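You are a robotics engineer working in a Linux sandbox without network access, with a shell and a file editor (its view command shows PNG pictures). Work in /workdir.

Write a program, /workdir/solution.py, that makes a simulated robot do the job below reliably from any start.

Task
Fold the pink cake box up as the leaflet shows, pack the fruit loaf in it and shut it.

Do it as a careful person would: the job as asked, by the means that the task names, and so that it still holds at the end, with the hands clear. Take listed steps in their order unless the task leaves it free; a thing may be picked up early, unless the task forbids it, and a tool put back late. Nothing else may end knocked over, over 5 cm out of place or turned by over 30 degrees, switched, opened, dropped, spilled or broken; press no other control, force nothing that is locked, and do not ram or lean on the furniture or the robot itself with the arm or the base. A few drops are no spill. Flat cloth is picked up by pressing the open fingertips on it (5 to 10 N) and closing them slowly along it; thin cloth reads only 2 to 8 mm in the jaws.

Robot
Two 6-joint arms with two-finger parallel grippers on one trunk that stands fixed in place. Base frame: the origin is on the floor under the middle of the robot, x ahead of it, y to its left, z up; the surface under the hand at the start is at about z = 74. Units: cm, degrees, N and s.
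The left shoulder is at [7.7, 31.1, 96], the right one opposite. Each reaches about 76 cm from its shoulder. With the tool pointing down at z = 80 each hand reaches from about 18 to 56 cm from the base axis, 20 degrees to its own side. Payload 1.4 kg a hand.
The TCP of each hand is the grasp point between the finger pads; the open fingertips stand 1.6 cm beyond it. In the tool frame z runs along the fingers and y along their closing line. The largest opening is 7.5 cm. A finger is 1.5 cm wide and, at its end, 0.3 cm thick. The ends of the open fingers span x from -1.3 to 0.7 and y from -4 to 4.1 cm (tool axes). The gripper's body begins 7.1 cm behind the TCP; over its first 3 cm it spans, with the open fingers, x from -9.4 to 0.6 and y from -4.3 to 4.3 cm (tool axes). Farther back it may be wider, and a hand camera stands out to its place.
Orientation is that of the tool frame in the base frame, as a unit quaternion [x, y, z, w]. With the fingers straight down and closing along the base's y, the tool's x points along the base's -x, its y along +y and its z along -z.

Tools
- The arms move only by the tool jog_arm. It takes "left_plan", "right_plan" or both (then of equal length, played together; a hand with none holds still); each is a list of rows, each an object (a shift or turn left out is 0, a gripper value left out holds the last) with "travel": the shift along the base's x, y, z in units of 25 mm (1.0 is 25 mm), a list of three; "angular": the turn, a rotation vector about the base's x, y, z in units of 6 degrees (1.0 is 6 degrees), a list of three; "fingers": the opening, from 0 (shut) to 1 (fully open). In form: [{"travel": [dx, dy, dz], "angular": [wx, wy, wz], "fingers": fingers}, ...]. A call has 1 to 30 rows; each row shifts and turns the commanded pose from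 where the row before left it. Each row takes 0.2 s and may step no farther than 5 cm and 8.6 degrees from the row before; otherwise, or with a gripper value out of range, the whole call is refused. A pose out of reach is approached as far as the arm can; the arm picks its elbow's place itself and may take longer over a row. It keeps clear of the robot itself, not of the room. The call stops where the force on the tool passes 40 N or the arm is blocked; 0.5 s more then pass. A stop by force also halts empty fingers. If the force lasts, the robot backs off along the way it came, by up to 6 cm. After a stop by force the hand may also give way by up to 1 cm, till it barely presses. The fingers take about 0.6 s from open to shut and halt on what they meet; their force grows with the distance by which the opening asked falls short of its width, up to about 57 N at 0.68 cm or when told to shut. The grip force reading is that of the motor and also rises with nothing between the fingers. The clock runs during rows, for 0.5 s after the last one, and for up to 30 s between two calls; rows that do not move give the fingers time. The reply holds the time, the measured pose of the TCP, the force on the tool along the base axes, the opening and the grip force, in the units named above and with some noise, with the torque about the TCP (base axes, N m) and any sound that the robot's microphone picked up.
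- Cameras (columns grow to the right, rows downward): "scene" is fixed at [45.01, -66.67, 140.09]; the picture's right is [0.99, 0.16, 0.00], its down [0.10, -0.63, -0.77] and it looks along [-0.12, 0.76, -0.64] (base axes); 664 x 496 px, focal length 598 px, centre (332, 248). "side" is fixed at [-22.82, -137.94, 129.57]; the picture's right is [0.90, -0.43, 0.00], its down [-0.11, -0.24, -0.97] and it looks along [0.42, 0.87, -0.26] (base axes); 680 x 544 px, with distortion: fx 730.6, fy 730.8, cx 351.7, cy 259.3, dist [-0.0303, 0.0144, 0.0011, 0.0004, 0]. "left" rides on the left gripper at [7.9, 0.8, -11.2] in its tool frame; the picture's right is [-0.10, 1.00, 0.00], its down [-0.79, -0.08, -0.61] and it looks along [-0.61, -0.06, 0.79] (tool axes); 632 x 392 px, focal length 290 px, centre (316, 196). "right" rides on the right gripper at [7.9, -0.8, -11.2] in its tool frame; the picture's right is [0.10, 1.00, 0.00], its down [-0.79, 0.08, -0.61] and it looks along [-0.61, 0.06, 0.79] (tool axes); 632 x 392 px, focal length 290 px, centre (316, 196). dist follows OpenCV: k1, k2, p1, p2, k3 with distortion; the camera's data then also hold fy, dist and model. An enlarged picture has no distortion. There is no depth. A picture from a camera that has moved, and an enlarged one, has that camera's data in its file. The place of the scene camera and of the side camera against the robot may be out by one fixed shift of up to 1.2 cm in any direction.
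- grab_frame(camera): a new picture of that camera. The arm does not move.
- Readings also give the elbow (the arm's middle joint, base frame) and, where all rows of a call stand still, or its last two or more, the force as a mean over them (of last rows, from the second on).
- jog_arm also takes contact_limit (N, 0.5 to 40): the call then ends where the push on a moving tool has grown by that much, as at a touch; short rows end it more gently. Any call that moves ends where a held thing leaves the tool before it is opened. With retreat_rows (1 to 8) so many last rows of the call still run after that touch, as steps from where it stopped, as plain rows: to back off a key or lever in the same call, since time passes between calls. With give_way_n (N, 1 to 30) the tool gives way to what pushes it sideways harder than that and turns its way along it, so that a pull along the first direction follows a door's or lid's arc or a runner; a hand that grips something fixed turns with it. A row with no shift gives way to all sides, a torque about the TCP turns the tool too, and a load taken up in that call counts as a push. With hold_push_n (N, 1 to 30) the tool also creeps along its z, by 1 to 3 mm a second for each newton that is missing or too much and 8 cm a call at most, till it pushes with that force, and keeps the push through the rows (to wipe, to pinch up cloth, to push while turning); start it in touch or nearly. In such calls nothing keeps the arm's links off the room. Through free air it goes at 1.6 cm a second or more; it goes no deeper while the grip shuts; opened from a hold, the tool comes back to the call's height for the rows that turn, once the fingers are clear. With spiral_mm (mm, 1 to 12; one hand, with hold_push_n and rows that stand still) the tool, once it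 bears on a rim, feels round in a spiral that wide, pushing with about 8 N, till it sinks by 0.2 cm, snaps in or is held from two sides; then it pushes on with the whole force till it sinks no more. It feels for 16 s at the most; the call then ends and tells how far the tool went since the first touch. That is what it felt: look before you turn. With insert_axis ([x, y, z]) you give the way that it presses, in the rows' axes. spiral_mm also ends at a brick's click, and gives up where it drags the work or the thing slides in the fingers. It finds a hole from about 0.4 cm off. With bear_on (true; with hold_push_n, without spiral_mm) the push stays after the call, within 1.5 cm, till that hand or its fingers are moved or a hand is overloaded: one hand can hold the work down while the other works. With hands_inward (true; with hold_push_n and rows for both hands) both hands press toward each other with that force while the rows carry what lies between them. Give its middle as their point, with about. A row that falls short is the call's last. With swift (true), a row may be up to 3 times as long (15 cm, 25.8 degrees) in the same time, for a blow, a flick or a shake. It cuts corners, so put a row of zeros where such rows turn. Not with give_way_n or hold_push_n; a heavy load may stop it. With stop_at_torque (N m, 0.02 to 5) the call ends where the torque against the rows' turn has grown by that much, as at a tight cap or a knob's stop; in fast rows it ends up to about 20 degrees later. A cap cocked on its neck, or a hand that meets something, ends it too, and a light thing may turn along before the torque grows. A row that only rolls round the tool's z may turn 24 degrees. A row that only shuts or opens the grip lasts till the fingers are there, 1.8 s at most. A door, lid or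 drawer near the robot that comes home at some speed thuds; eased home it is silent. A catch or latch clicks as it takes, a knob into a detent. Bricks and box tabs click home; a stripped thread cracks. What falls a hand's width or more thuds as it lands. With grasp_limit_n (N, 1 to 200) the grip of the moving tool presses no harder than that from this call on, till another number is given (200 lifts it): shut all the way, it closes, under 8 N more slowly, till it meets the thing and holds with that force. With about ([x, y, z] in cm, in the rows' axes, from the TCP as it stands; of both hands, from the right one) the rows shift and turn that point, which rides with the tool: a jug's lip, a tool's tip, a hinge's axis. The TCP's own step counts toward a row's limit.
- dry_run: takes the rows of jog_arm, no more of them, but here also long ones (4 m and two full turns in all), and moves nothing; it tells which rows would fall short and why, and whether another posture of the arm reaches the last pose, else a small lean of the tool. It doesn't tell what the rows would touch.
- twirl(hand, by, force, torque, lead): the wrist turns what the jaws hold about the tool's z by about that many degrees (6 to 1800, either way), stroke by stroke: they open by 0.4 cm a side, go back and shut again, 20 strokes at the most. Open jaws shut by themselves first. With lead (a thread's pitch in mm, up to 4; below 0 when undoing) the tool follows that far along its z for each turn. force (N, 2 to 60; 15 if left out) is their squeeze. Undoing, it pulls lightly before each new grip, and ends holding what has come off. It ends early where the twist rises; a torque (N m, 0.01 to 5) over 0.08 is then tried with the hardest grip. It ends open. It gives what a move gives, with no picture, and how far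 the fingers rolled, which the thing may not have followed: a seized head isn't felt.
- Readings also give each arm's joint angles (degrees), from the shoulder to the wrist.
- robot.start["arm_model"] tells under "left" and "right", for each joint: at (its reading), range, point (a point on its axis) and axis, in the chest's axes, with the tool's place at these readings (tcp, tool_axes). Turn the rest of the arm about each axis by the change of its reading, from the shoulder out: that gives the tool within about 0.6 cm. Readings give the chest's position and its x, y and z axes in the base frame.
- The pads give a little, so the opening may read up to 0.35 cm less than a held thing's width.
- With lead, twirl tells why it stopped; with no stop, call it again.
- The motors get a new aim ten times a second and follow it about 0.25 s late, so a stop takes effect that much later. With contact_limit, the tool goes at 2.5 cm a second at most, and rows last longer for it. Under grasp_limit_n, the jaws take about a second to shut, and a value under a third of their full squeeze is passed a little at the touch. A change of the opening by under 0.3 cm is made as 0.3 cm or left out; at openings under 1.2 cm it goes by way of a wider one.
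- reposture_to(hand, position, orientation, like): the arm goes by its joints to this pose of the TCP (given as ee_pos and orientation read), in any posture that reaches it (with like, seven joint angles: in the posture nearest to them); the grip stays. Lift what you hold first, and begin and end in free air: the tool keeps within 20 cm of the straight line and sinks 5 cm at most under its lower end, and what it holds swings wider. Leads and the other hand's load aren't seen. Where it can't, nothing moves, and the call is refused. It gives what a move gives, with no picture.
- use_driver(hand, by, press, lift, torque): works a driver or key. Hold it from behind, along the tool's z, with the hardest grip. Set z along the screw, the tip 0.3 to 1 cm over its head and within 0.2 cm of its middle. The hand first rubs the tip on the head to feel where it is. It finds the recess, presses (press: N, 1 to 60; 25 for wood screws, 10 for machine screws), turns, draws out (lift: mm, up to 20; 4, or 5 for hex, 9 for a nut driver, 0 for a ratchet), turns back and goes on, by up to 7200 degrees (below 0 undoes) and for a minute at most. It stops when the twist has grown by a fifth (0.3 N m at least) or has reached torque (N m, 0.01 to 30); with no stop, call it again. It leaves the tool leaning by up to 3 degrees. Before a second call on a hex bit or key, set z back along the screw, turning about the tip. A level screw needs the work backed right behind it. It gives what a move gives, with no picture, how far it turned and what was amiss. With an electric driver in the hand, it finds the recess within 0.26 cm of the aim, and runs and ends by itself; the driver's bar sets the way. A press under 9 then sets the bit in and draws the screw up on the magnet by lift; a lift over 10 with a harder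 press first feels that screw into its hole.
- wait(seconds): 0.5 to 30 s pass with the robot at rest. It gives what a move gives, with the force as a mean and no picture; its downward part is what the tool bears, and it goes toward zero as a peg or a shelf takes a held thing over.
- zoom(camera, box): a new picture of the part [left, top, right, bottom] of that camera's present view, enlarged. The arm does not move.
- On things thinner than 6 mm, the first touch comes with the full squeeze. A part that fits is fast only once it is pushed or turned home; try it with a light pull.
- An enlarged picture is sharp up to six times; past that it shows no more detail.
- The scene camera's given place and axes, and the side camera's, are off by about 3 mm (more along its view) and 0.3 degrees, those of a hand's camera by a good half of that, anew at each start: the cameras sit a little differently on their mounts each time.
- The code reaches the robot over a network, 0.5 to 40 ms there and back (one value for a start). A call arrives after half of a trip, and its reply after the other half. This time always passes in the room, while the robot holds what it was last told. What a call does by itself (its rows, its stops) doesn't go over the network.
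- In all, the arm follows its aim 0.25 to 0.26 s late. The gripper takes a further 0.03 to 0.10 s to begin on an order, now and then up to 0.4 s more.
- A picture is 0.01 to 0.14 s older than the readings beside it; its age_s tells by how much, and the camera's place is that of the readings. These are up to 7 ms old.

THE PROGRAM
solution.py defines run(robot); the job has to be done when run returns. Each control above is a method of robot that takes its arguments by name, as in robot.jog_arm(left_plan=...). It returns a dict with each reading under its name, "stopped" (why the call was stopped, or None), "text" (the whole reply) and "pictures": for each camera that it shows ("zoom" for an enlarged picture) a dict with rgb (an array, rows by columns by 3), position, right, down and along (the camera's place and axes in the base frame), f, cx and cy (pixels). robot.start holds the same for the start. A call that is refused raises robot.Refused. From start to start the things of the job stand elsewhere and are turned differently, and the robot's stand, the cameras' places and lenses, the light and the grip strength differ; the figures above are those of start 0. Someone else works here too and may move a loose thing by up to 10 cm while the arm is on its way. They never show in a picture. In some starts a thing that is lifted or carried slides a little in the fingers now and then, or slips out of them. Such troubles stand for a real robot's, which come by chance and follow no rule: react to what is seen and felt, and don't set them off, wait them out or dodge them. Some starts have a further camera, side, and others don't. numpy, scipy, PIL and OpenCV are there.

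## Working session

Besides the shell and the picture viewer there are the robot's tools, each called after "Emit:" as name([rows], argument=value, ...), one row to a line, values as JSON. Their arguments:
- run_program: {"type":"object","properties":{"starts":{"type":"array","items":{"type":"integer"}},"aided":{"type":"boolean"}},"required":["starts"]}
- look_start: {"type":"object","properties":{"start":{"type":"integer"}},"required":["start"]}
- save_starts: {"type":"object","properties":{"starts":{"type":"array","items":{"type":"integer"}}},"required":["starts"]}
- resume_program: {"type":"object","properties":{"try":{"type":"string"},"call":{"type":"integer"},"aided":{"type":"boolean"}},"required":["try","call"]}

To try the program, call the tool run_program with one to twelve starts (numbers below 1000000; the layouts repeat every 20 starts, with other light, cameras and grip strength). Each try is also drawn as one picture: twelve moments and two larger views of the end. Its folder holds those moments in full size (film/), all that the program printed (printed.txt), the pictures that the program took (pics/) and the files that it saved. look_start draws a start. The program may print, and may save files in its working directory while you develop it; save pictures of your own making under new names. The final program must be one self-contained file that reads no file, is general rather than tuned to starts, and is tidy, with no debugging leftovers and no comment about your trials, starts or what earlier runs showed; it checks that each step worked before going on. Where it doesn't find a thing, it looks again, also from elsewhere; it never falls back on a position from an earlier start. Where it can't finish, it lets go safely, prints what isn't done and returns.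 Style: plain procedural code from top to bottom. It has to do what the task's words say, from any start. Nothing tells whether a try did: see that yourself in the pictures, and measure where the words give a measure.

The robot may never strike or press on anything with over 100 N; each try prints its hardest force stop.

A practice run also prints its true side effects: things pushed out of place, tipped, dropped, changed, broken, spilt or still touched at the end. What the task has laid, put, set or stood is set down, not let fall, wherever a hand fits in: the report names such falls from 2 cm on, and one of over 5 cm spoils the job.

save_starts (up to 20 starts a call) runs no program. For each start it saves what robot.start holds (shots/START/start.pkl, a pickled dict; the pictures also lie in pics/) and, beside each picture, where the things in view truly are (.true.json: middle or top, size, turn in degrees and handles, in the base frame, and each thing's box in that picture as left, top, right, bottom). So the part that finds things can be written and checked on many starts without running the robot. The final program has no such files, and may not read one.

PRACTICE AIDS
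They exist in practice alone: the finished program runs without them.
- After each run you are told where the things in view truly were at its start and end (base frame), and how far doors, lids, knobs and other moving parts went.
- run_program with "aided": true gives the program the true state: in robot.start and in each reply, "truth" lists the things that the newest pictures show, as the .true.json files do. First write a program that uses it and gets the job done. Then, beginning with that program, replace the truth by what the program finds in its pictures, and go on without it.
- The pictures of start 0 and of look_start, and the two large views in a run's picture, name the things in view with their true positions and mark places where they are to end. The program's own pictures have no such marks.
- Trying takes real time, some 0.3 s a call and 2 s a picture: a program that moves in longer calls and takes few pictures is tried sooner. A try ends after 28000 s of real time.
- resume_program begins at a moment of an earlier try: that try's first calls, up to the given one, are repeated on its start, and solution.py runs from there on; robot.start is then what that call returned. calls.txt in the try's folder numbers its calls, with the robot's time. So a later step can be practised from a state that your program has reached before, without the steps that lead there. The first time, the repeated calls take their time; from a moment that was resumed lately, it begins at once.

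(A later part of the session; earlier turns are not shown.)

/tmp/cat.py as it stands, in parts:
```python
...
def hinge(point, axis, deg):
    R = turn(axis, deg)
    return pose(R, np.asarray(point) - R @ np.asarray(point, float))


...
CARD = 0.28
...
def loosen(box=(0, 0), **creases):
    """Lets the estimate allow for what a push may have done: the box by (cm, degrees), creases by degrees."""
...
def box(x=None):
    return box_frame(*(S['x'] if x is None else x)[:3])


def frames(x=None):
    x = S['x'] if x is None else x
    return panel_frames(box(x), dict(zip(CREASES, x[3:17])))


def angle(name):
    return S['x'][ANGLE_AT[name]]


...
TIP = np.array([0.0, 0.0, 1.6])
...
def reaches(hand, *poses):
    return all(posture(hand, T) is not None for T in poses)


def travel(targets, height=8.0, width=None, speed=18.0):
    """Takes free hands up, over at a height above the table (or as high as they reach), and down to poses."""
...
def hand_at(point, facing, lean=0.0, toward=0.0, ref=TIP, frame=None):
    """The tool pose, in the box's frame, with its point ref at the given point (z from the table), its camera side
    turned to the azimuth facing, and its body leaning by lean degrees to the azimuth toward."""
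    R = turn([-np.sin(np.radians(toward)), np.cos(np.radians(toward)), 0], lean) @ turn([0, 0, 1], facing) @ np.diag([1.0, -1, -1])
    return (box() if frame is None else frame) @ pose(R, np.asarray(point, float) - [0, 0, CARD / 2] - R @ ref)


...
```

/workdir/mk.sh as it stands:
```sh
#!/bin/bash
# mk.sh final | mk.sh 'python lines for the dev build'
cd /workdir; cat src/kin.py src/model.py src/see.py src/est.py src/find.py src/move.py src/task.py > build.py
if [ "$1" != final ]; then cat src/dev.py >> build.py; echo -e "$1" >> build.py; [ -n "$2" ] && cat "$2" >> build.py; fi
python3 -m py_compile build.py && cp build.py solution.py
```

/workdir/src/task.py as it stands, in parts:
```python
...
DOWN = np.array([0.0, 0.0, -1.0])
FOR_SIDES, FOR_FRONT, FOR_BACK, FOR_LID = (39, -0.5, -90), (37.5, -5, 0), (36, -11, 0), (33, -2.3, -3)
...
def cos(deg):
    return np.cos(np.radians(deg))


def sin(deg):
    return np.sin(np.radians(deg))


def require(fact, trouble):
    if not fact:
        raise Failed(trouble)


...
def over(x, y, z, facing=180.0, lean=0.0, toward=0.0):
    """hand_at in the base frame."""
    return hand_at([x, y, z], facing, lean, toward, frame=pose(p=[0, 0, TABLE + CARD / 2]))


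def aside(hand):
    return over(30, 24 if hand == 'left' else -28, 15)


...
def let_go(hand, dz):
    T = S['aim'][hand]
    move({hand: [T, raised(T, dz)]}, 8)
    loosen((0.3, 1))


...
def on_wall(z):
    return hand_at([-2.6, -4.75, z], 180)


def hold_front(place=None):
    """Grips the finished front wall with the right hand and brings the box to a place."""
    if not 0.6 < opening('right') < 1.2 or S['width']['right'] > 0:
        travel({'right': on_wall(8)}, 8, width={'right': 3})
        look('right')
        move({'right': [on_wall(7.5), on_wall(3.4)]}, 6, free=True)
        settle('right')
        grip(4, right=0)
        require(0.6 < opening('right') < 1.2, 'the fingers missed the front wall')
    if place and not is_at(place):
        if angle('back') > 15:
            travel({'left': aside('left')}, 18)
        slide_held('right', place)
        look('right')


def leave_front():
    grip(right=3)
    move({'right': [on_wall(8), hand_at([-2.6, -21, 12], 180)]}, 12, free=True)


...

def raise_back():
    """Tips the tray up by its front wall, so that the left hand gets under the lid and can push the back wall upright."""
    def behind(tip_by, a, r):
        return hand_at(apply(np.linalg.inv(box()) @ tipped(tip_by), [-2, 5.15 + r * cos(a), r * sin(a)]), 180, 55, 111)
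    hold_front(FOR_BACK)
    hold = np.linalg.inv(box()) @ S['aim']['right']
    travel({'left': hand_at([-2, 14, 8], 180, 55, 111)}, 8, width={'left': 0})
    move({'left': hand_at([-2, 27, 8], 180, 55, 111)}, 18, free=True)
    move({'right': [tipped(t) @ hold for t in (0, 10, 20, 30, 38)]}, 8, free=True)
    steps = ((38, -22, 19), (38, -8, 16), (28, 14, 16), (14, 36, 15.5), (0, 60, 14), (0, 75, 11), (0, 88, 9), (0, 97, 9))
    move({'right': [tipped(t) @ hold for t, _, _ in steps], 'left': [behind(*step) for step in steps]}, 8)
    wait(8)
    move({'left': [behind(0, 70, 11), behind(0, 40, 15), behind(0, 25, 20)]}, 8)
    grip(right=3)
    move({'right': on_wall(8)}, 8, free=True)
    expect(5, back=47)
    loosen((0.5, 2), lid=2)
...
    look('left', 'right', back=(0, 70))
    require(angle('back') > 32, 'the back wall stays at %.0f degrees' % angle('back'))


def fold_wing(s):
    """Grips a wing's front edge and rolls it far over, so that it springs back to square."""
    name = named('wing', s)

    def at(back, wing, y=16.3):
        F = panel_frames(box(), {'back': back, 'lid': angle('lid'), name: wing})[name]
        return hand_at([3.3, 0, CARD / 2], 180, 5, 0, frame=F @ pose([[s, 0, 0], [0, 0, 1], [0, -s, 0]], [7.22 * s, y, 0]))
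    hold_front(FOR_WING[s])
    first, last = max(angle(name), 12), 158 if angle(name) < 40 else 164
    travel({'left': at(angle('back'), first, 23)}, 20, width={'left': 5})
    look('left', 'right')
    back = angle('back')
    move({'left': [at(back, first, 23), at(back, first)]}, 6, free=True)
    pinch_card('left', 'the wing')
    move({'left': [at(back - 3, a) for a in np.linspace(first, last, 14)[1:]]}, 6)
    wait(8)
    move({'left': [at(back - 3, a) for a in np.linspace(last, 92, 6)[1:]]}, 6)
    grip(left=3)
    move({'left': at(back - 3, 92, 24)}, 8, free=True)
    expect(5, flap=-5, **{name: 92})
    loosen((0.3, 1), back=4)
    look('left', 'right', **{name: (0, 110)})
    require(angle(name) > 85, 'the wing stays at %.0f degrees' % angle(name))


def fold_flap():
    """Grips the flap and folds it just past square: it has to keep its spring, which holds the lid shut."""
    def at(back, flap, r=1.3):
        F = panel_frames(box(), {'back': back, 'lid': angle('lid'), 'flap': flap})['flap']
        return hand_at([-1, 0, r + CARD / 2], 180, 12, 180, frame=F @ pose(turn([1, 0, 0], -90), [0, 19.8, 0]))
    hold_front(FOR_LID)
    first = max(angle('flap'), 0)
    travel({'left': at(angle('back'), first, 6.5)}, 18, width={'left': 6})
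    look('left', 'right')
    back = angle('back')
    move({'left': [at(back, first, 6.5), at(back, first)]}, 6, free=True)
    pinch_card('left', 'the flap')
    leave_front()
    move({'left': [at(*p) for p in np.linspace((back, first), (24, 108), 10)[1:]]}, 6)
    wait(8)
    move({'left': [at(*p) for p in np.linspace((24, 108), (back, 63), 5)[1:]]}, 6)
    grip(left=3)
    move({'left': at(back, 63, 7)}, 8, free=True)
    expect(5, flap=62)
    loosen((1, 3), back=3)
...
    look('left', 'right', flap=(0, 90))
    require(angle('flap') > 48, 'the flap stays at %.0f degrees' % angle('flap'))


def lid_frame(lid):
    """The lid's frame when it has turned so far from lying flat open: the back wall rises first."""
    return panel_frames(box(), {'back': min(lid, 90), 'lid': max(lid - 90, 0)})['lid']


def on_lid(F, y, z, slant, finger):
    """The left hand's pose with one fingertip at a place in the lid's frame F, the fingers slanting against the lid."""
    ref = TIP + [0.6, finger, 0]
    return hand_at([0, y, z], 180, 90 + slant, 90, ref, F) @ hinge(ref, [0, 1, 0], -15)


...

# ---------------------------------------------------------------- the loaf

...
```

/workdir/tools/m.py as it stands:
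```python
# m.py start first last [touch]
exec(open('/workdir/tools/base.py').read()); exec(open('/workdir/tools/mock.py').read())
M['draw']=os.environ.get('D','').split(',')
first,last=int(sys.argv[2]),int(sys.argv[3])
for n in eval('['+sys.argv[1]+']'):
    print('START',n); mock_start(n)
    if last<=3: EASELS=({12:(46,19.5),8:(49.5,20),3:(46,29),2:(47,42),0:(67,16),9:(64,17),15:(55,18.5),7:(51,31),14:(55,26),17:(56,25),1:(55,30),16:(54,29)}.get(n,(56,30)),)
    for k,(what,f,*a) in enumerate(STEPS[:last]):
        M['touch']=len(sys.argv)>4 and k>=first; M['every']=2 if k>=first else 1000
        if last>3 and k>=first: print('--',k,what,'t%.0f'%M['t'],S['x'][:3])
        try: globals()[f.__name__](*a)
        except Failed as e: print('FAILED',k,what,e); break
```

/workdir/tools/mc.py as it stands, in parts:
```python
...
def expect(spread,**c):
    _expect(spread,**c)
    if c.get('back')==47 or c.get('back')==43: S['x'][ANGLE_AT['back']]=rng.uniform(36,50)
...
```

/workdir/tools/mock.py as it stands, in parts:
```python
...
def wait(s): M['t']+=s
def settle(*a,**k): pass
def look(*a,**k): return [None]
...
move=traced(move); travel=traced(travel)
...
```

View /workdir/v/a.png

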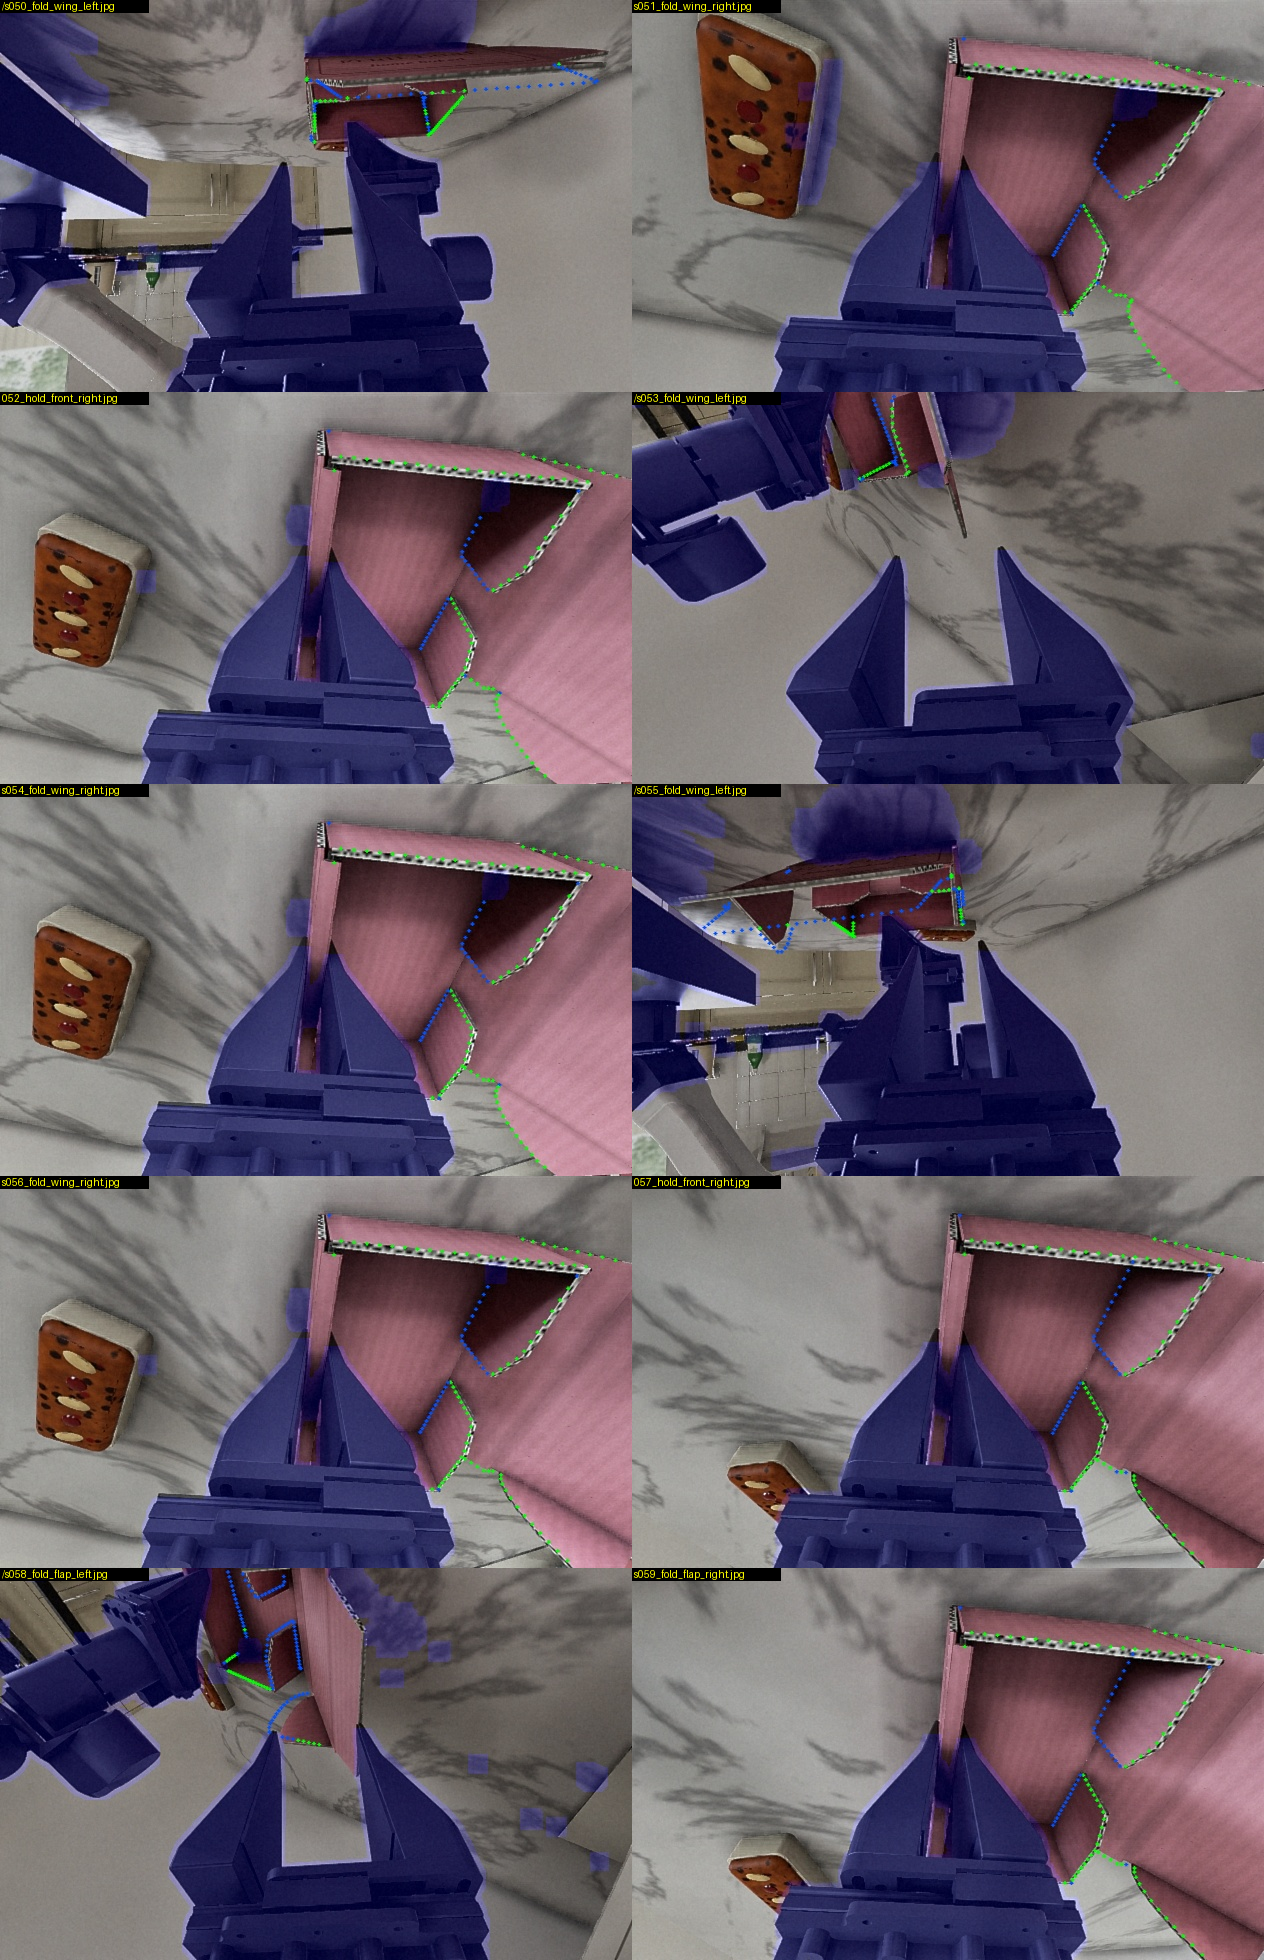

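```bash
cd /workdir && python3 - <<'E'
s=open('src/task.py').read()
s=s.replace('''def raise_back():''','''def survey_lid(**ranges):
    travel({'left': hand_at([0, 21, 20], 172, 25, 134)}, 20)
    look('left', 'right', **ranges)


def raise_back():''')
s=s.replace("""    travel({'left': hand_at([0, 21, 19], 175, 25, 132)}, 19)
    look('left', 'right', back=(0, 70))
""","""    survey_lid(back=(0, 70))
""")
s=s.replace("""    loosen((0.3, 1), back=4)
    look('left', 'right', **{name: (0, 110)})
""","""    loosen((0.3, 1), back=4)
    survey_lid(back=(20, 60), **{name: (0, 110)})
""")
s=s.replace("""    travel({'left': hand_at([0, 21, 20], 170, 25, 135), 'right': on_wall(10)}, 10)
    look('left', 'right', flap=(0, 90))
""","""    travel({'right': on_wall(10)}, 10)
    survey_lid(back=(20, 60), flap=(0, 90))
""")
open('src/task.py','w').write(s)
E
python3 tools/m.py 17 7 16 | sed -n '/-- 7/,$p'; python3 tools/mc.py 3 8 30 > /tmp/a & python3 tools/mc.py 8 16 30 >/tmp/b; wait; cat /tmp/a /tmp/b; ./mk.sh "DEV.update(retry=False)"
```

```text
-- 7 fold and lock the front wall t195 [ 39.   -0.5 -90. ]
-- 8 turn the left back ear in t264 [37.5 -5.   0. ]
 slide_held:946        t269 easel 2.2 box;  
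-- 9 turn the right back ear in t289 [41. -9. -2.]
-- 10 fold the back wall up t309 [ 36. -11.   0.]
-- 11 fold the left wing in t337 [ 36. -11.   0.]
-- 12 fold the right wing in t378 [ 48.5 -10.   18. ]
 hold_front:983        t382 easel 0.0 lhand;  
 fold_wing:1236        t391 easel 2.5 lwrist;  
-- 13 fold the flap in t414 [ 37. -13.  31.]
 fold_flap:1269        t450 arms 0.2 lwrist/wrist;  
 survey_lid:1199       t453 arms 0.9 lwrist/fore;  
-- 14 pack the loaf t453 [33.  -2.3 -3. ]
-- 15 shut the lid t475 [33.  -2.3 -3. ]
 shut_lid:1321         t521 easel 2.4 lhand;  
3 (15, 'shut_lid:1314 bring:1298', 'left')
```

```bash
cd /workdir && python3 - <<'E'
s=open('src/task.py').read()
s=s.replace('''def survey_lid(**ranges):
    travel({'left': hand_at([0, 21, 20], 172, 25, 134)}, 20)
''','''def above_lid():
    return hand_at([0, 21, 20], 172, 25, 134)


def survey_lid(**ranges):
    travel({'left': above_lid()}, 20)
''')
s=s.replace("""    travel({'right': on_wall(10)}, 10)
    survey_lid(back=(20, 60), flap=(0, 90))
""","""    travel({'left': above_lid(), 'right': on_wall(10)}, 10)
    look('left', 'right', back=(20, 60), flap=(0, 90))
""")
s=s.replace("""        if angle('back') > 15:
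            travel({'left': aside('left')}, 18)
""","""        if angle('back') > 15:
            travel({'left': over(31, 16, 19)}, 19)
""")
a=s.index('def on_lid'); b=s.index('# ---------------------------------------------------------------- the loaf')
s=s[:a]+'''def on_lid(F, y, z, slant, finger, tilt):
    """The left hand's pose with one fingertip at a place in the lid's frame F. The fingers slant against the lid,
    and the hand tilts toward the robot."""
    ref = TIP + [0.6, finger, 0]
    return hand_at([0, y, z], 180, 90 + slant, 90, ref, F) @ hinge(ref, [0, 1, 0], -tilt)


def on_flap(F, flap, r, slant, gap, tilt):
    """The left hand's pose and opening with one fingertip on the flap, r from its crease, and the other a gap off the lid."""
    z = CARD / 2 * (1 - cos(flap)) + r * sin(flap)
    width = z / cos(slant) + gap
    return on_lid(F, 19.8 + r * cos(flap) + CARD / 2 * sin(flap), z, slant, -width / 2, tilt), width


def shut_lid():
    """Takes the corner of lid and flap between the open fingers, bends the flap in, brings it down inside the front wall
    and presses the lid home."""
    def bring(lid, flap, r, slant, gap, force):
        T, width = on_flap(lid_frame(lid), flap, r, slant, gap, tilt)
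        along = min(lid, 118)
        move({'left': T}, 4, width={'left': width}, push={'left': box()[:3, 1:3] @ [-force * cos(along), -force * sin(along)]})
        if lid > 130:
            settle('left', within=0.2)
        expect(5, back=min(lid, 88), lid=max(lid - 88, 0), flap=flap)
    hold_front(FOR_LID)
    tilt = next((t for t in range(15, 30, 2) if reaches('left', on_flap(lid_frame(158), 124, 2.9, 46, 0, t - 3)[0])), 30)
    T, width = on_flap(frames()['lid'], angle('flap') - 45, 4.2, 22, 3, tilt)
    travel({'left': T}, 18, width={'left': width})
    look('left', 'right')
    T, width = on_flap(frames()['lid'], angle('flap') - 4, 3.1, 24, 2.5, tilt)
    move({'left': T}, 4, width={'left': width}, free=True)
    for step in ((56, 78, 3.1, 26, 2, 1.7), (66, 92, 3.1, 30, 0.8, 3), (75, 98, 3.1, 32, 0.3, 3.3)):
        bring(*step)
    leave_front()
    travel({'right': over(36, -32, 14)}, 12)
    for step in ((92, 100, 3.1, 32, 0, 3.5), (107, 100, 3.1, 33, 0, 3.5), (122, 102, 3.1, 35, 0, 3.5),
                 (140, 114, 3.0, 40, 0, 3.3), (149, 125, 2.9, 42, 0, 3.2), (158, 124, 2.9, 46, 0, 3.2)):
        bring(*step)
    path = [on_lid(lid_frame(lid), 15.3, 0, slant, 2.9, tilt) for lid, slant in ((161, 66), (163, 85), (172, 94), (182, 104))]
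    move({'left': path}, 3, width={'left': 5.8}, push={'left': np.outer([3, 3.5, 6, 10], DOWN)}, ref=TIP + [0.6, 2.9, 0])
    wait(8)
    let_go('left', 9)
    expect(3, back=88, lid=92, flap=88)
    loosen((0.6, 2))
    travel({'left': hand_at([0, 16, 15], 175, 15, 100), 'right': hand_at([0, -12, 13], 180)}, 13)
    look('left', 'right', lid=(40, 96))
    require(angle('back') + angle('lid') > 172, 'the lid does not stay shut')


'''+s[b:]
open('src/task.py','w').write(s)
E
python3 tools/m.py 17 10 16 | sed -n '/-- 10/,$p'; python3 tools/mc.py 13 16 50 1 > /tmp/a & python3 tools/mc.py 13 16 50 >/tmp/b; wait; cat /tmp/a /tmp/b; ./mk.sh "DEV.update(retry=False)"
```

```text
-- 10 fold the back wall up t309 [ 36. -11.   0.]
-- 11 fold the left wing in t337 [ 36. -11.   0.]
-- 12 fold the right wing in t377 [ 48.5 -10.   18. ]
 hold_front:983        t380 easel 2.3 lhand;  
 fold_wing:1240        t389 easel 2.5 lwrist;  
-- 13 fold the flap in t412 [ 37. -13.  31.]
-- 14 pack the loaf t446 [33.  -2.3 -3. ]
-- 15 shut the lid t468 [33.  -2.3 -3. ]
 shut_lid:1327         t515 easel 2.4 lhand;  
```

Emit:
run_program(starts=[12,0,7,3], aided=true)

```text
start 12: the program ran to its end; ended at 508 s after 281 calls; force stops 0; side effects: cake box front is still touched; cake box inner is still touched; picture: runs/067_start12/film.png
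truly, at the start (base frame, cm): pink cake box middle [33.1, 9.8, 74.1], turned -123.0 degrees; fruit loaf middle [35.7, -21.8, 75.5], turned -139.0 degrees; pink cake box inside top [33.2, 9.7, 74.3], turned -123.0 degrees; pink cake box front wall middle [26.5, 14.0, 74.1], turned to -0.0 degrees (shut 90.0, open 0.0); pink cake box wall top middle [24.0, 15.6, 74.1], turned to -0.0 degrees (shut 90.0, open 0.0); pink cake box left side middle [38.7, 18.4, 74.1], turned to -0.0 degrees (shut 90.0, open 0.0); pink cake box left front ear middle [32.2, 22.6, 74.1], turned to -0.0 degrees (shut 90.0, open 0.0); pink cake box back wall middle [39.7, 5.5, 74.1], turned to -0.0 degrees (shut 90.0, open 0.0); pink cake box inner wall middle [21.5, 17.2, 74.1], turned to -0.0 degrees (shut 90.0, open 0.0); pink cake box right side middle [27.5, 1.1, 74.1], turned to -0.0 degrees (shut 90.0, open 0.0); pink cake box right front ear middle [21.0, 5.3, 74.1], turned to -0.0 degrees (shut 90.0, open 0.0); pink cake box left back ear middle [45.2, 14.2, 74.1], turned to 0.0 degrees (shut 90.0, open 0.0); pink cake box right lid wing middle [41.1, -6.1, 74.1], turned to 0.0 degrees (shut 90.0, open 0.0); pink cake box right back ear middle [34.0, -3.1, 74.1], turned to 0.0 degrees (shut 90.0, open 0.0); pink cake box lid middle [45.8, 1.6, 74.1], turned to -0.0 degrees (shut 90.0, open 0.0); pink cake box left lid wing middle [50.9, 9.0, 74.1], turned to 0.0 degrees (shut 90.0, open 0.0)
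truly, at the end (base frame, cm): pink cake box middle [49.2, -10.1, 74.2], turned 19.0 degrees; fruit loaf middle [50.3, -25.2, 75.5], turned -180.0 degrees; pink cake box inside top [49.2, -9.9, 74.3], turned 19.0 degrees; pink cake box wall top middle [50.8, -14.7, 79.5], turned to 92.4 degrees (shut 90.0, open 0.0); pink cake box left front ear middle [46.3, -16.2, 76.9], turned to 89.6 degrees (shut 90.0, open 0.0); pink cake box front wall middle [50.9, -15.0, 76.9], turned to 89.5 degrees (shut 90.0, open 0.0); pink cake box inner wall middle [50.7, -14.4, 76.8], turned to 88.1 degrees (shut 90.0, open 0.0); pink cake box left side middle [42.0, -12.6, 76.9], turned to 89.7 degrees (shut 90.0, open 0.0); pink cake box right front ear middle [55.3, -13.1, 76.8], turned to 89.6 degrees (shut 90.0, open 0.0); pink cake box left back ear middle [43.2, -7.1, 76.9], turned to 91.6 degrees (shut 90.0, open 0.0); pink cake box lid flap middle [43.3, 7.2, 84.8], turned to -1.3 degrees (shut 90.0, open 0.0); pink cake box right side middle [56.5, -7.6, 76.8], turned to 89.7 degrees (shut 90.0, open 0.0); pink cake box right back ear middle [52.2, -4.2, 76.8], turned to 95.0 degrees (shut 90.0, open 0.0); pink cake box back wall middle [46.9, -3.2, 75.9], turned to 39.1 degrees (shut 90.0, open 0.0); pink cake box lid middle [45.1, 2.1, 80.5], turned to 0.1 degrees (shut 90.0, open 0.0); pink cake box left lid wing middle [38.6, -1.1, 82.1], turned to 91.6 degrees (shut 90.0, open 0.0)
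truly, parts that move: pink cake box front wall turns from 90 (shut) to 0 (open) degrees: -0 at the start, -0 to 90.6 on the way, 89.5 at the end; pink cake box wall top turns from 90 (shut) to 0 (open) degrees: -0 at the start, -0 to 97.6 on the way, 92.4 at the end; pink cake box left side turns from 90 (shut) to 0 (open) degrees: -0 at the start, -0 to 157.9 on the way, 89.7 at the end; pink cake box left front ear turns from 90 (shut) to 0 (open) degrees: -0 at the start, -68.5 to 148 on the way, 89.6 at the end; pink cake box back wall turns from 90 (shut) to 0 (open) degrees: -0 at the start, -0.3 to 89 on the way, 39.1 at the end; pink cake box inner wall turns from 90 (shut) to 0 (open) degrees: -0 at the start, -0 to 108.2 on the way, 88.1 at the end; pink cake box right side turns from 90 (shut) to 0 (open) degrees: -0 at the start, -0 to 150.7 on the way, 89.7 at the end; pink cake box right front ear turns from 90 (shut) to 0 (open) degrees: -0 at the start, -44 to 149.4 on the way, 89.6 at the end

start 0: the program ran to its end; ended at 549 s after 312 calls; force stops 0; side effects: cake box front is still touched; cake box inner is still touched; picture: runs/067_start0/film.png
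truly, at the start (base frame, cm): pink cake box middle [44.7, 6.9, 74.1], turned -161.0 degrees; fruit loaf middle [41.9, -23.2, 75.5], turned -143.0 degrees; pink cake box inside top [44.7, 6.8, 74.3], turned -161.0 degrees; pink cake box right lid wing middle [41.2, -10.5, 74.1], turned to 0.0 degrees (shut 90.0, open 0.0); pink cake box right back ear middle [37.5, -3.8, 74.1], turned to 0.0 degrees (shut 90.0, open 0.0); pink cake box lid flap middle [51.8, -13.8, 74.1], turned to -0.0 degrees (shut 90.0, open 0.0); pink cake box lid middle [49.6, -7.4, 74.1], turned to -0.0 degrees (shut 90.0, open 0.0); pink cake box right side middle [34.9, 3.6, 74.1], turned to -0.0 degrees (shut 90.0, open 0.0); pink cake box back wall middle [47.2, -0.5, 74.1], turned to -0.0 degrees (shut 90.0, open 0.0); pink cake box inner wall middle [40.2, 19.9, 74.1], turned to 0.0 degrees (shut 90.0, open 0.0); pink cake box left lid wing middle [58.2, -4.7, 74.1], turned to 0.0 degrees (shut 90.0, open 0.0); pink cake box right front ear middle [32.4, 10.9, 74.1], turned to -0.0 degrees (shut 90.0, open 0.0); pink cake box wall top middle [41.2, 17.1, 74.1], turned to -0.0 degrees (shut 90.0, open 0.0); cake box leaflet middle [71.5, 38.3, 87.3], turned -76.0 degrees; pink cake box left back ear middle [56.9, 2.9, 74.1], turned to 0.0 degrees (shut 90.0, open 0.0); pink cake box front wall middle [42.1, 14.3, 74.1], turned to -0.0 degrees (shut 90.0, open 0.0)
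truly, at the end (base frame, cm): pink cake box middle [48.3, -10.0, 74.2], turned 18.0 degrees; fruit loaf middle [49.1, -25.7, 75.5], turned -180.0 degrees; pink cake box inside top [48.2, -9.8, 74.3], turned 18.0 degrees; pink cake box wall top middle [49.8, -14.6, 79.4], turned to 90.9 degrees (shut 90.0, open 0.0); pink cake box left front ear middle [45.3, -16.0, 76.8], turned to 89.6 degrees (shut 90.0, open 0.0); pink cake box front wall middle [49.9, -14.9, 76.8], turned to 89.5 degrees (shut 90.0, open 0.0); pink cake box inner wall middle [49.7, -14.3, 76.8], turned to 89.6 degrees (shut 90.0, open 0.0); pink cake box right front ear middle [54.3, -13.2, 76.8], turned to 89.6 degrees (shut 90.0, open 0.0); pink cake box left side middle [41.0, -12.3, 76.8], turned to 89.9 degrees (shut 90.0, open 0.0); pink cake box left back ear middle [42.3, -6.8, 76.8], turned to 89.9 degrees (shut 90.0, open 0.0); pink cake box lid flap middle [42.7, 7.3, 84.8], turned to -5.6 degrees (shut 90.0, open 0.0); pink cake box right side middle [55.6, -7.7, 76.8], turned to 89.9 degrees (shut 90.0, open 0.0); pink cake box right back ear middle [51.3, -3.8, 76.8], turned to 86.2 degrees (shut 90.0, open 0.0); pink cake box back wall middle [46.1, -3.1, 75.9], turned to 40.0 degrees (shut 90.0, open 0.0); pink cake box lid middle [44.4, 2.2, 80.6], turned to 0.1 degrees (shut 90.0, open 0.0); pink cake box left lid wing middle [37.9, -0.9, 82.1], turned to 92.4 degrees (shut 90.0, open 0.0)
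truly, parts that move: pink cake box right lid wing turns from 90 (shut) to 0 (open) degrees: 0 at the start, 0 to 0.9 on the way, 0.9 at the end; pink cake box right back ear turns from 90 (shut) to 0 (open) degrees: 0 at the start, -52.9 to 143.4 on the way, 86.2 at the end; pink cake box lid flap turns from 90 (shut) to 0 (open) degrees: -0 at the start, -16.5 to 1.3 on the way, -5.6 at the end; pink cake box lid turns from 90 (shut) to 0 (open) degrees: -0 at the start, -1.3 to 5.8 on the way, 0.1 at the end; pink cake box right side turns from 90 (shut) to 0 (open) degrees: -0 at the start, -0 to 153.2 on the way, 89.9 at the end; pink cake box back wall turns from 90 (shut) to 0 (open) degrees: -0 at the start, -0.8 to 88.2 on the way, 40 at the end; pink cake box inner wall turns from 90 (shut) to 0 (open) degrees: 0 at the start, 0 to 110.7 on the way, 89.6 at the end; pink cake box left lid wing turns from 90 (shut) to 0 (open) degrees: 0 at the start, 0 to 155.6 on the way, 92.4 at the end

start 7: the program ran to its end; ended at 488 s after 269 calls; force stops 0; side effects: cake box front is still touched; cake box inner is still touched; picture: runs/067_start7/film.png
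truly, at the start (base frame, cm): pink cake box middle [41.9, 6.2, 74.1], turned -88.0 degrees; fruit loaf middle [43.1, -11.9, 75.5], turned 178.0 degrees; pink cake box inside top [42.0, 6.2, 74.3], turned -88.0 degrees; pink cake box left front ear middle [33.7, 16.1, 74.1], turned to -0.0 degrees (shut 90.0, open 0.0); pink cake box wall top middle [31.1, 5.7, 74.1], turned to -0.0 degrees (shut 90.0, open 0.0); pink cake box inner wall middle [28.1, 5.6, 74.1], turned to 0.0 degrees (shut 90.0, open 0.0); pink cake box front wall middle [34.0, 5.8, 74.1], turned to -0.0 degrees (shut 90.0, open 0.0); pink cake box right front ear middle [34.6, -4.5, 74.1], turned to -0.0 degrees (shut 90.0, open 0.0); pink cake box left side middle [41.4, 16.5, 74.1], turned to -0.0 degrees (shut 90.0, open 0.0); pink cake box right side middle [42.3, -4.1, 74.1], turned to -0.0 degrees (shut 90.0, open 0.0); pink cake box left back ear middle [49.2, 16.8, 74.1], turned to 0.0 degrees (shut 90.0, open 0.0); pink cake box back wall middle [49.7, 6.5, 74.1], turned to -0.0 degrees (shut 90.0, open 0.0); pink cake box right back ear middle [50.1, -3.8, 74.1], turned to 0.0 degrees (shut 90.0, open 0.0); pink cake box left lid wing middle [56.8, 15.8, 74.1], turned to 0.0 degrees (shut 90.0, open 0.0); pink cake box lid middle [57.0, 6.8, 74.1], turned to -0.0 degrees (shut 90.0, open 0.0); pink cake box right lid wing middle [57.6, -2.2, 74.1], turned to 0.0 degrees (shut 90.0, open 0.0)
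truly, at the end (base frame, cm): pink cake box middle [48.4, -10.0, 74.2], turned 19.0 degrees; fruit loaf middle [49.6, -26.1, 75.5], turned 179.0 degrees; pink cake box inside top [48.3, -9.8, 74.4], turned 19.0 degrees; pink cake box wall top middle [50.0, -14.6, 79.5], turned to 90.9 degrees (shut 90.0, open 0.0); pink cake box left front ear middle [45.5, -16.1, 76.9], turned to 89.6 degrees (shut 90.0, open 0.0); pink cake box front wall middle [50.0, -14.9, 76.9], turned to 89.5 degrees (shut 90.0, open 0.0); pink cake box inner wall middle [49.8, -14.3, 76.9], turned to 89.6 degrees (shut 90.0, open 0.0); pink cake box left side middle [41.1, -12.4, 76.9], turned to 90.2 degrees (shut 90.0, open 0.0); pink cake box right front ear middle [54.4, -13.1, 76.8], turned to 89.6 degrees (shut 90.0, open 0.0); pink cake box left back ear middle [42.4, -6.9, 76.9], turned to 88.9 degrees (shut 90.0, open 0.0); pink cake box lid flap middle [42.6, 7.2, 84.9], turned to -4.6 degrees (shut 90.0, open 0.0); pink cake box right side middle [55.6, -7.5, 76.8], turned to 89.9 degrees (shut 90.0, open 0.0); pink cake box right back ear middle [51.3, -3.8, 76.8], turned to 88.5 degrees (shut 90.0, open 0.0); pink cake box back wall middle [46.1, -3.2, 75.9], turned to 40.0 degrees (shut 90.0, open 0.0); pink cake box lid middle [44.3, 2.1, 80.6], turned to 0.1 degrees (shut 90.0, open 0.0); pink cake box left lid wing middle [37.9, -1.1, 82.2], turned to 92.0 degrees (shut 90.0, open 0.0)
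truly, parts that move: pink cake box left front ear turns from 90 (shut) to 0 (open) degrees: -0 at the start, -45.7 to 149.6 on the way, 89.6 at the end; pink cake box wall top turns from 90 (shut) to 0 (open) degrees: -0 at the start, -0 to 97.6 on the way, 90.9 at the end; pink cake box inner wall turns from 90 (shut) to 0 (open) degrees: 0 at the start, 0 to 110.1 on the way, 89.6 at the end; pink cake box front wall turns from 90 (shut) to 0 (open) degrees: -0 at the start, -0 to 90.6 on the way, 89.5 at the end; pink cake box right front ear turns from 90 (shut) to 0 (open) degrees: -0 at the start, -32.4 to 149.6 on the way, 89.6 at the end; pink cake box left side turns from 90 (shut) to 0 (open) degrees: -0 at the start, -0 to 151.2 on the way, 90.2 at the end; pink cake box right side turns from 90 (shut) to 0 (open) degrees: -0 at the start, -0 to 147.9 on the way, 89.9 at the end; pink cake box left back ear turns from 90 (shut) to 0 (open) degrees: 0 at the start, -45.7 to 150.4 on the way, 88.9 at the end

start 3: the program ran to its end; ended at 499 s after 268 calls; force stops 0; side effects: cake box front is still touched; cake box inner is still touched; picture: runs/067_start3/film.png
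truly, at the start (base frame, cm): pink cake box middle [32.2, 19.6, 74.1], turned -97.0 degrees; fruit loaf middle [32.7, -8.4, 75.5], turned 124.0 degrees; pink cake box inside top [32.3, 19.6, 74.3], turned -97.0 degrees; pink cake box left side middle [33.3, 29.8, 74.1], turned to -0.0 degrees (shut 90.0, open 0.0); pink cake box left front ear middle [25.6, 30.7, 74.1], turned to -0.0 degrees (shut 90.0, open 0.0); pink cake box front wall middle [24.4, 20.5, 74.1], turned to -0.0 degrees (shut 90.0, open 0.0); pink cake box right side middle [31.0, 9.3, 74.1], turned to -0.0 degrees (shut 90.0, open 0.0); pink cake box wall top middle [21.4, 20.8, 74.1], turned to -0.0 degrees (shut 90.0, open 0.0); pink cake box right front ear middle [23.3, 10.2, 74.1], turned to -0.0 degrees (shut 90.0, open 0.0); pink cake box left back ear middle [41.0, 28.9, 74.1], turned to 0.0 degrees (shut 90.0, open 0.0); pink cake box inner wall middle [18.5, 21.2, 74.1], turned to -0.0 degrees (shut 90.0, open 0.0); pink cake box back wall middle [39.9, 18.7, 74.1], turned to -0.0 degrees (shut 90.0, open 0.0); pink cake box right back ear middle [38.7, 8.5, 74.1], turned to 0.0 degrees (shut 90.0, open 0.0); pink cake box left lid wing middle [48.4, 26.8, 74.1], turned to 0.0 degrees (shut 90.0, open 0.0); pink cake box lid middle [47.2, 17.9, 74.1], turned to -0.0 degrees (shut 90.0, open 0.0); pink cake box right lid wing middle [46.4, 8.9, 74.1], turned to 0.0 degrees (shut 90.0, open 0.0)
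truly, at the end (base frame, cm): pink cake box middle [47.8, -10.0, 74.4], turned 18.0 degrees; fruit loaf middle [51.1, -24.1, 75.5], turned 0.0 degrees; pink cake box inside top [47.7, -9.8, 74.5], turned 18.0 degrees; pink cake box wall top middle [49.3, -14.5, 79.7], turned to 93.1 degrees (shut 90.0, open 0.0); pink cake box left front ear middle [44.8, -16.0, 77.1], turned to 89.6 degrees (shut 90.0, open 0.0); pink cake box front wall middle [49.4, -14.9, 77.1], turned to 89.5 degrees (shut 90.0, open 0.0); pink cake box inner wall middle [49.2, -14.3, 77.1], turned to 87.4 degrees (shut 90.0, open 0.0); pink cake box left side middle [40.5, -12.3, 77.1], turned to 89.8 degrees (shut 90.0, open 0.0); pink cake box right front ear middle [53.8, -13.1, 77.0], turned to 89.6 degrees (shut 90.0, open 0.0); pink cake box left back ear middle [41.8, -6.7, 77.0], turned to 88.1 degrees (shut 90.0, open 0.0); pink cake box lid flap middle [42.4, 7.4, 84.8], turned to -5.8 degrees (shut 90.0, open 0.0); pink cake box right side middle [55.1, -7.6, 76.9], turned to 89.8 degrees (shut 90.0, open 0.0); pink cake box back wall middle [45.6, -3.1, 76.0], turned to 40.1 degrees (shut 90.0, open 0.0); pink cake box right back ear middle [54.6, -0.2, 76.8], turned to -36.4 degrees (shut 90.0, open 0.0); pink cake box lid middle [43.9, 2.3, 80.6], turned to 0.6 degrees (shut 90.0, open 0.0); pink cake box left lid wing middle [37.5, -0.8, 82.3], turned to 91.7 degrees (shut 90.0, open 0.0)
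truly, parts that move: pink cake box left side turns from 90 (shut) to 0 (open) degrees: -0 at the start, -0 to 154 on the way, 89.8 at the end; pink cake box left front ear turns from 90 (shut) to 0 (open) degrees: -0 at the start, -55.7 to 148.8 on the way, 89.6 at the end; pink cake box front wall turns from 90 (shut) to 0 (open) degrees: -0 at the start, -0 to 90.5 on the way, 89.5 at the end; pink cake box right side turns from 90 (shut) to 0 (open) degrees: -0 at the start, -0 to 157.8 on the way, 89.8 at the end; pink cake box wall top turns from 90 (shut) to 0 (open) degrees: -0 at the start, -0 to 97.7 on the way, 93.1 at the end; pink cake box right front ear turns from 90 (shut) to 0 (open) degrees: -0 at the start, -68.1 to 145.5 on the way, 89.6 at the end; pink cake box left back ear turns from 90 (shut) to 0 (open) degrees: 0 at the start, -55.7 to 149 on the way, 88.1 at the end; pink cake box inner wall turns from 90 (shut) to 0 (open) degrees: -0 at the start, -0 to 107.5 on the way, 87.4 at the end
```

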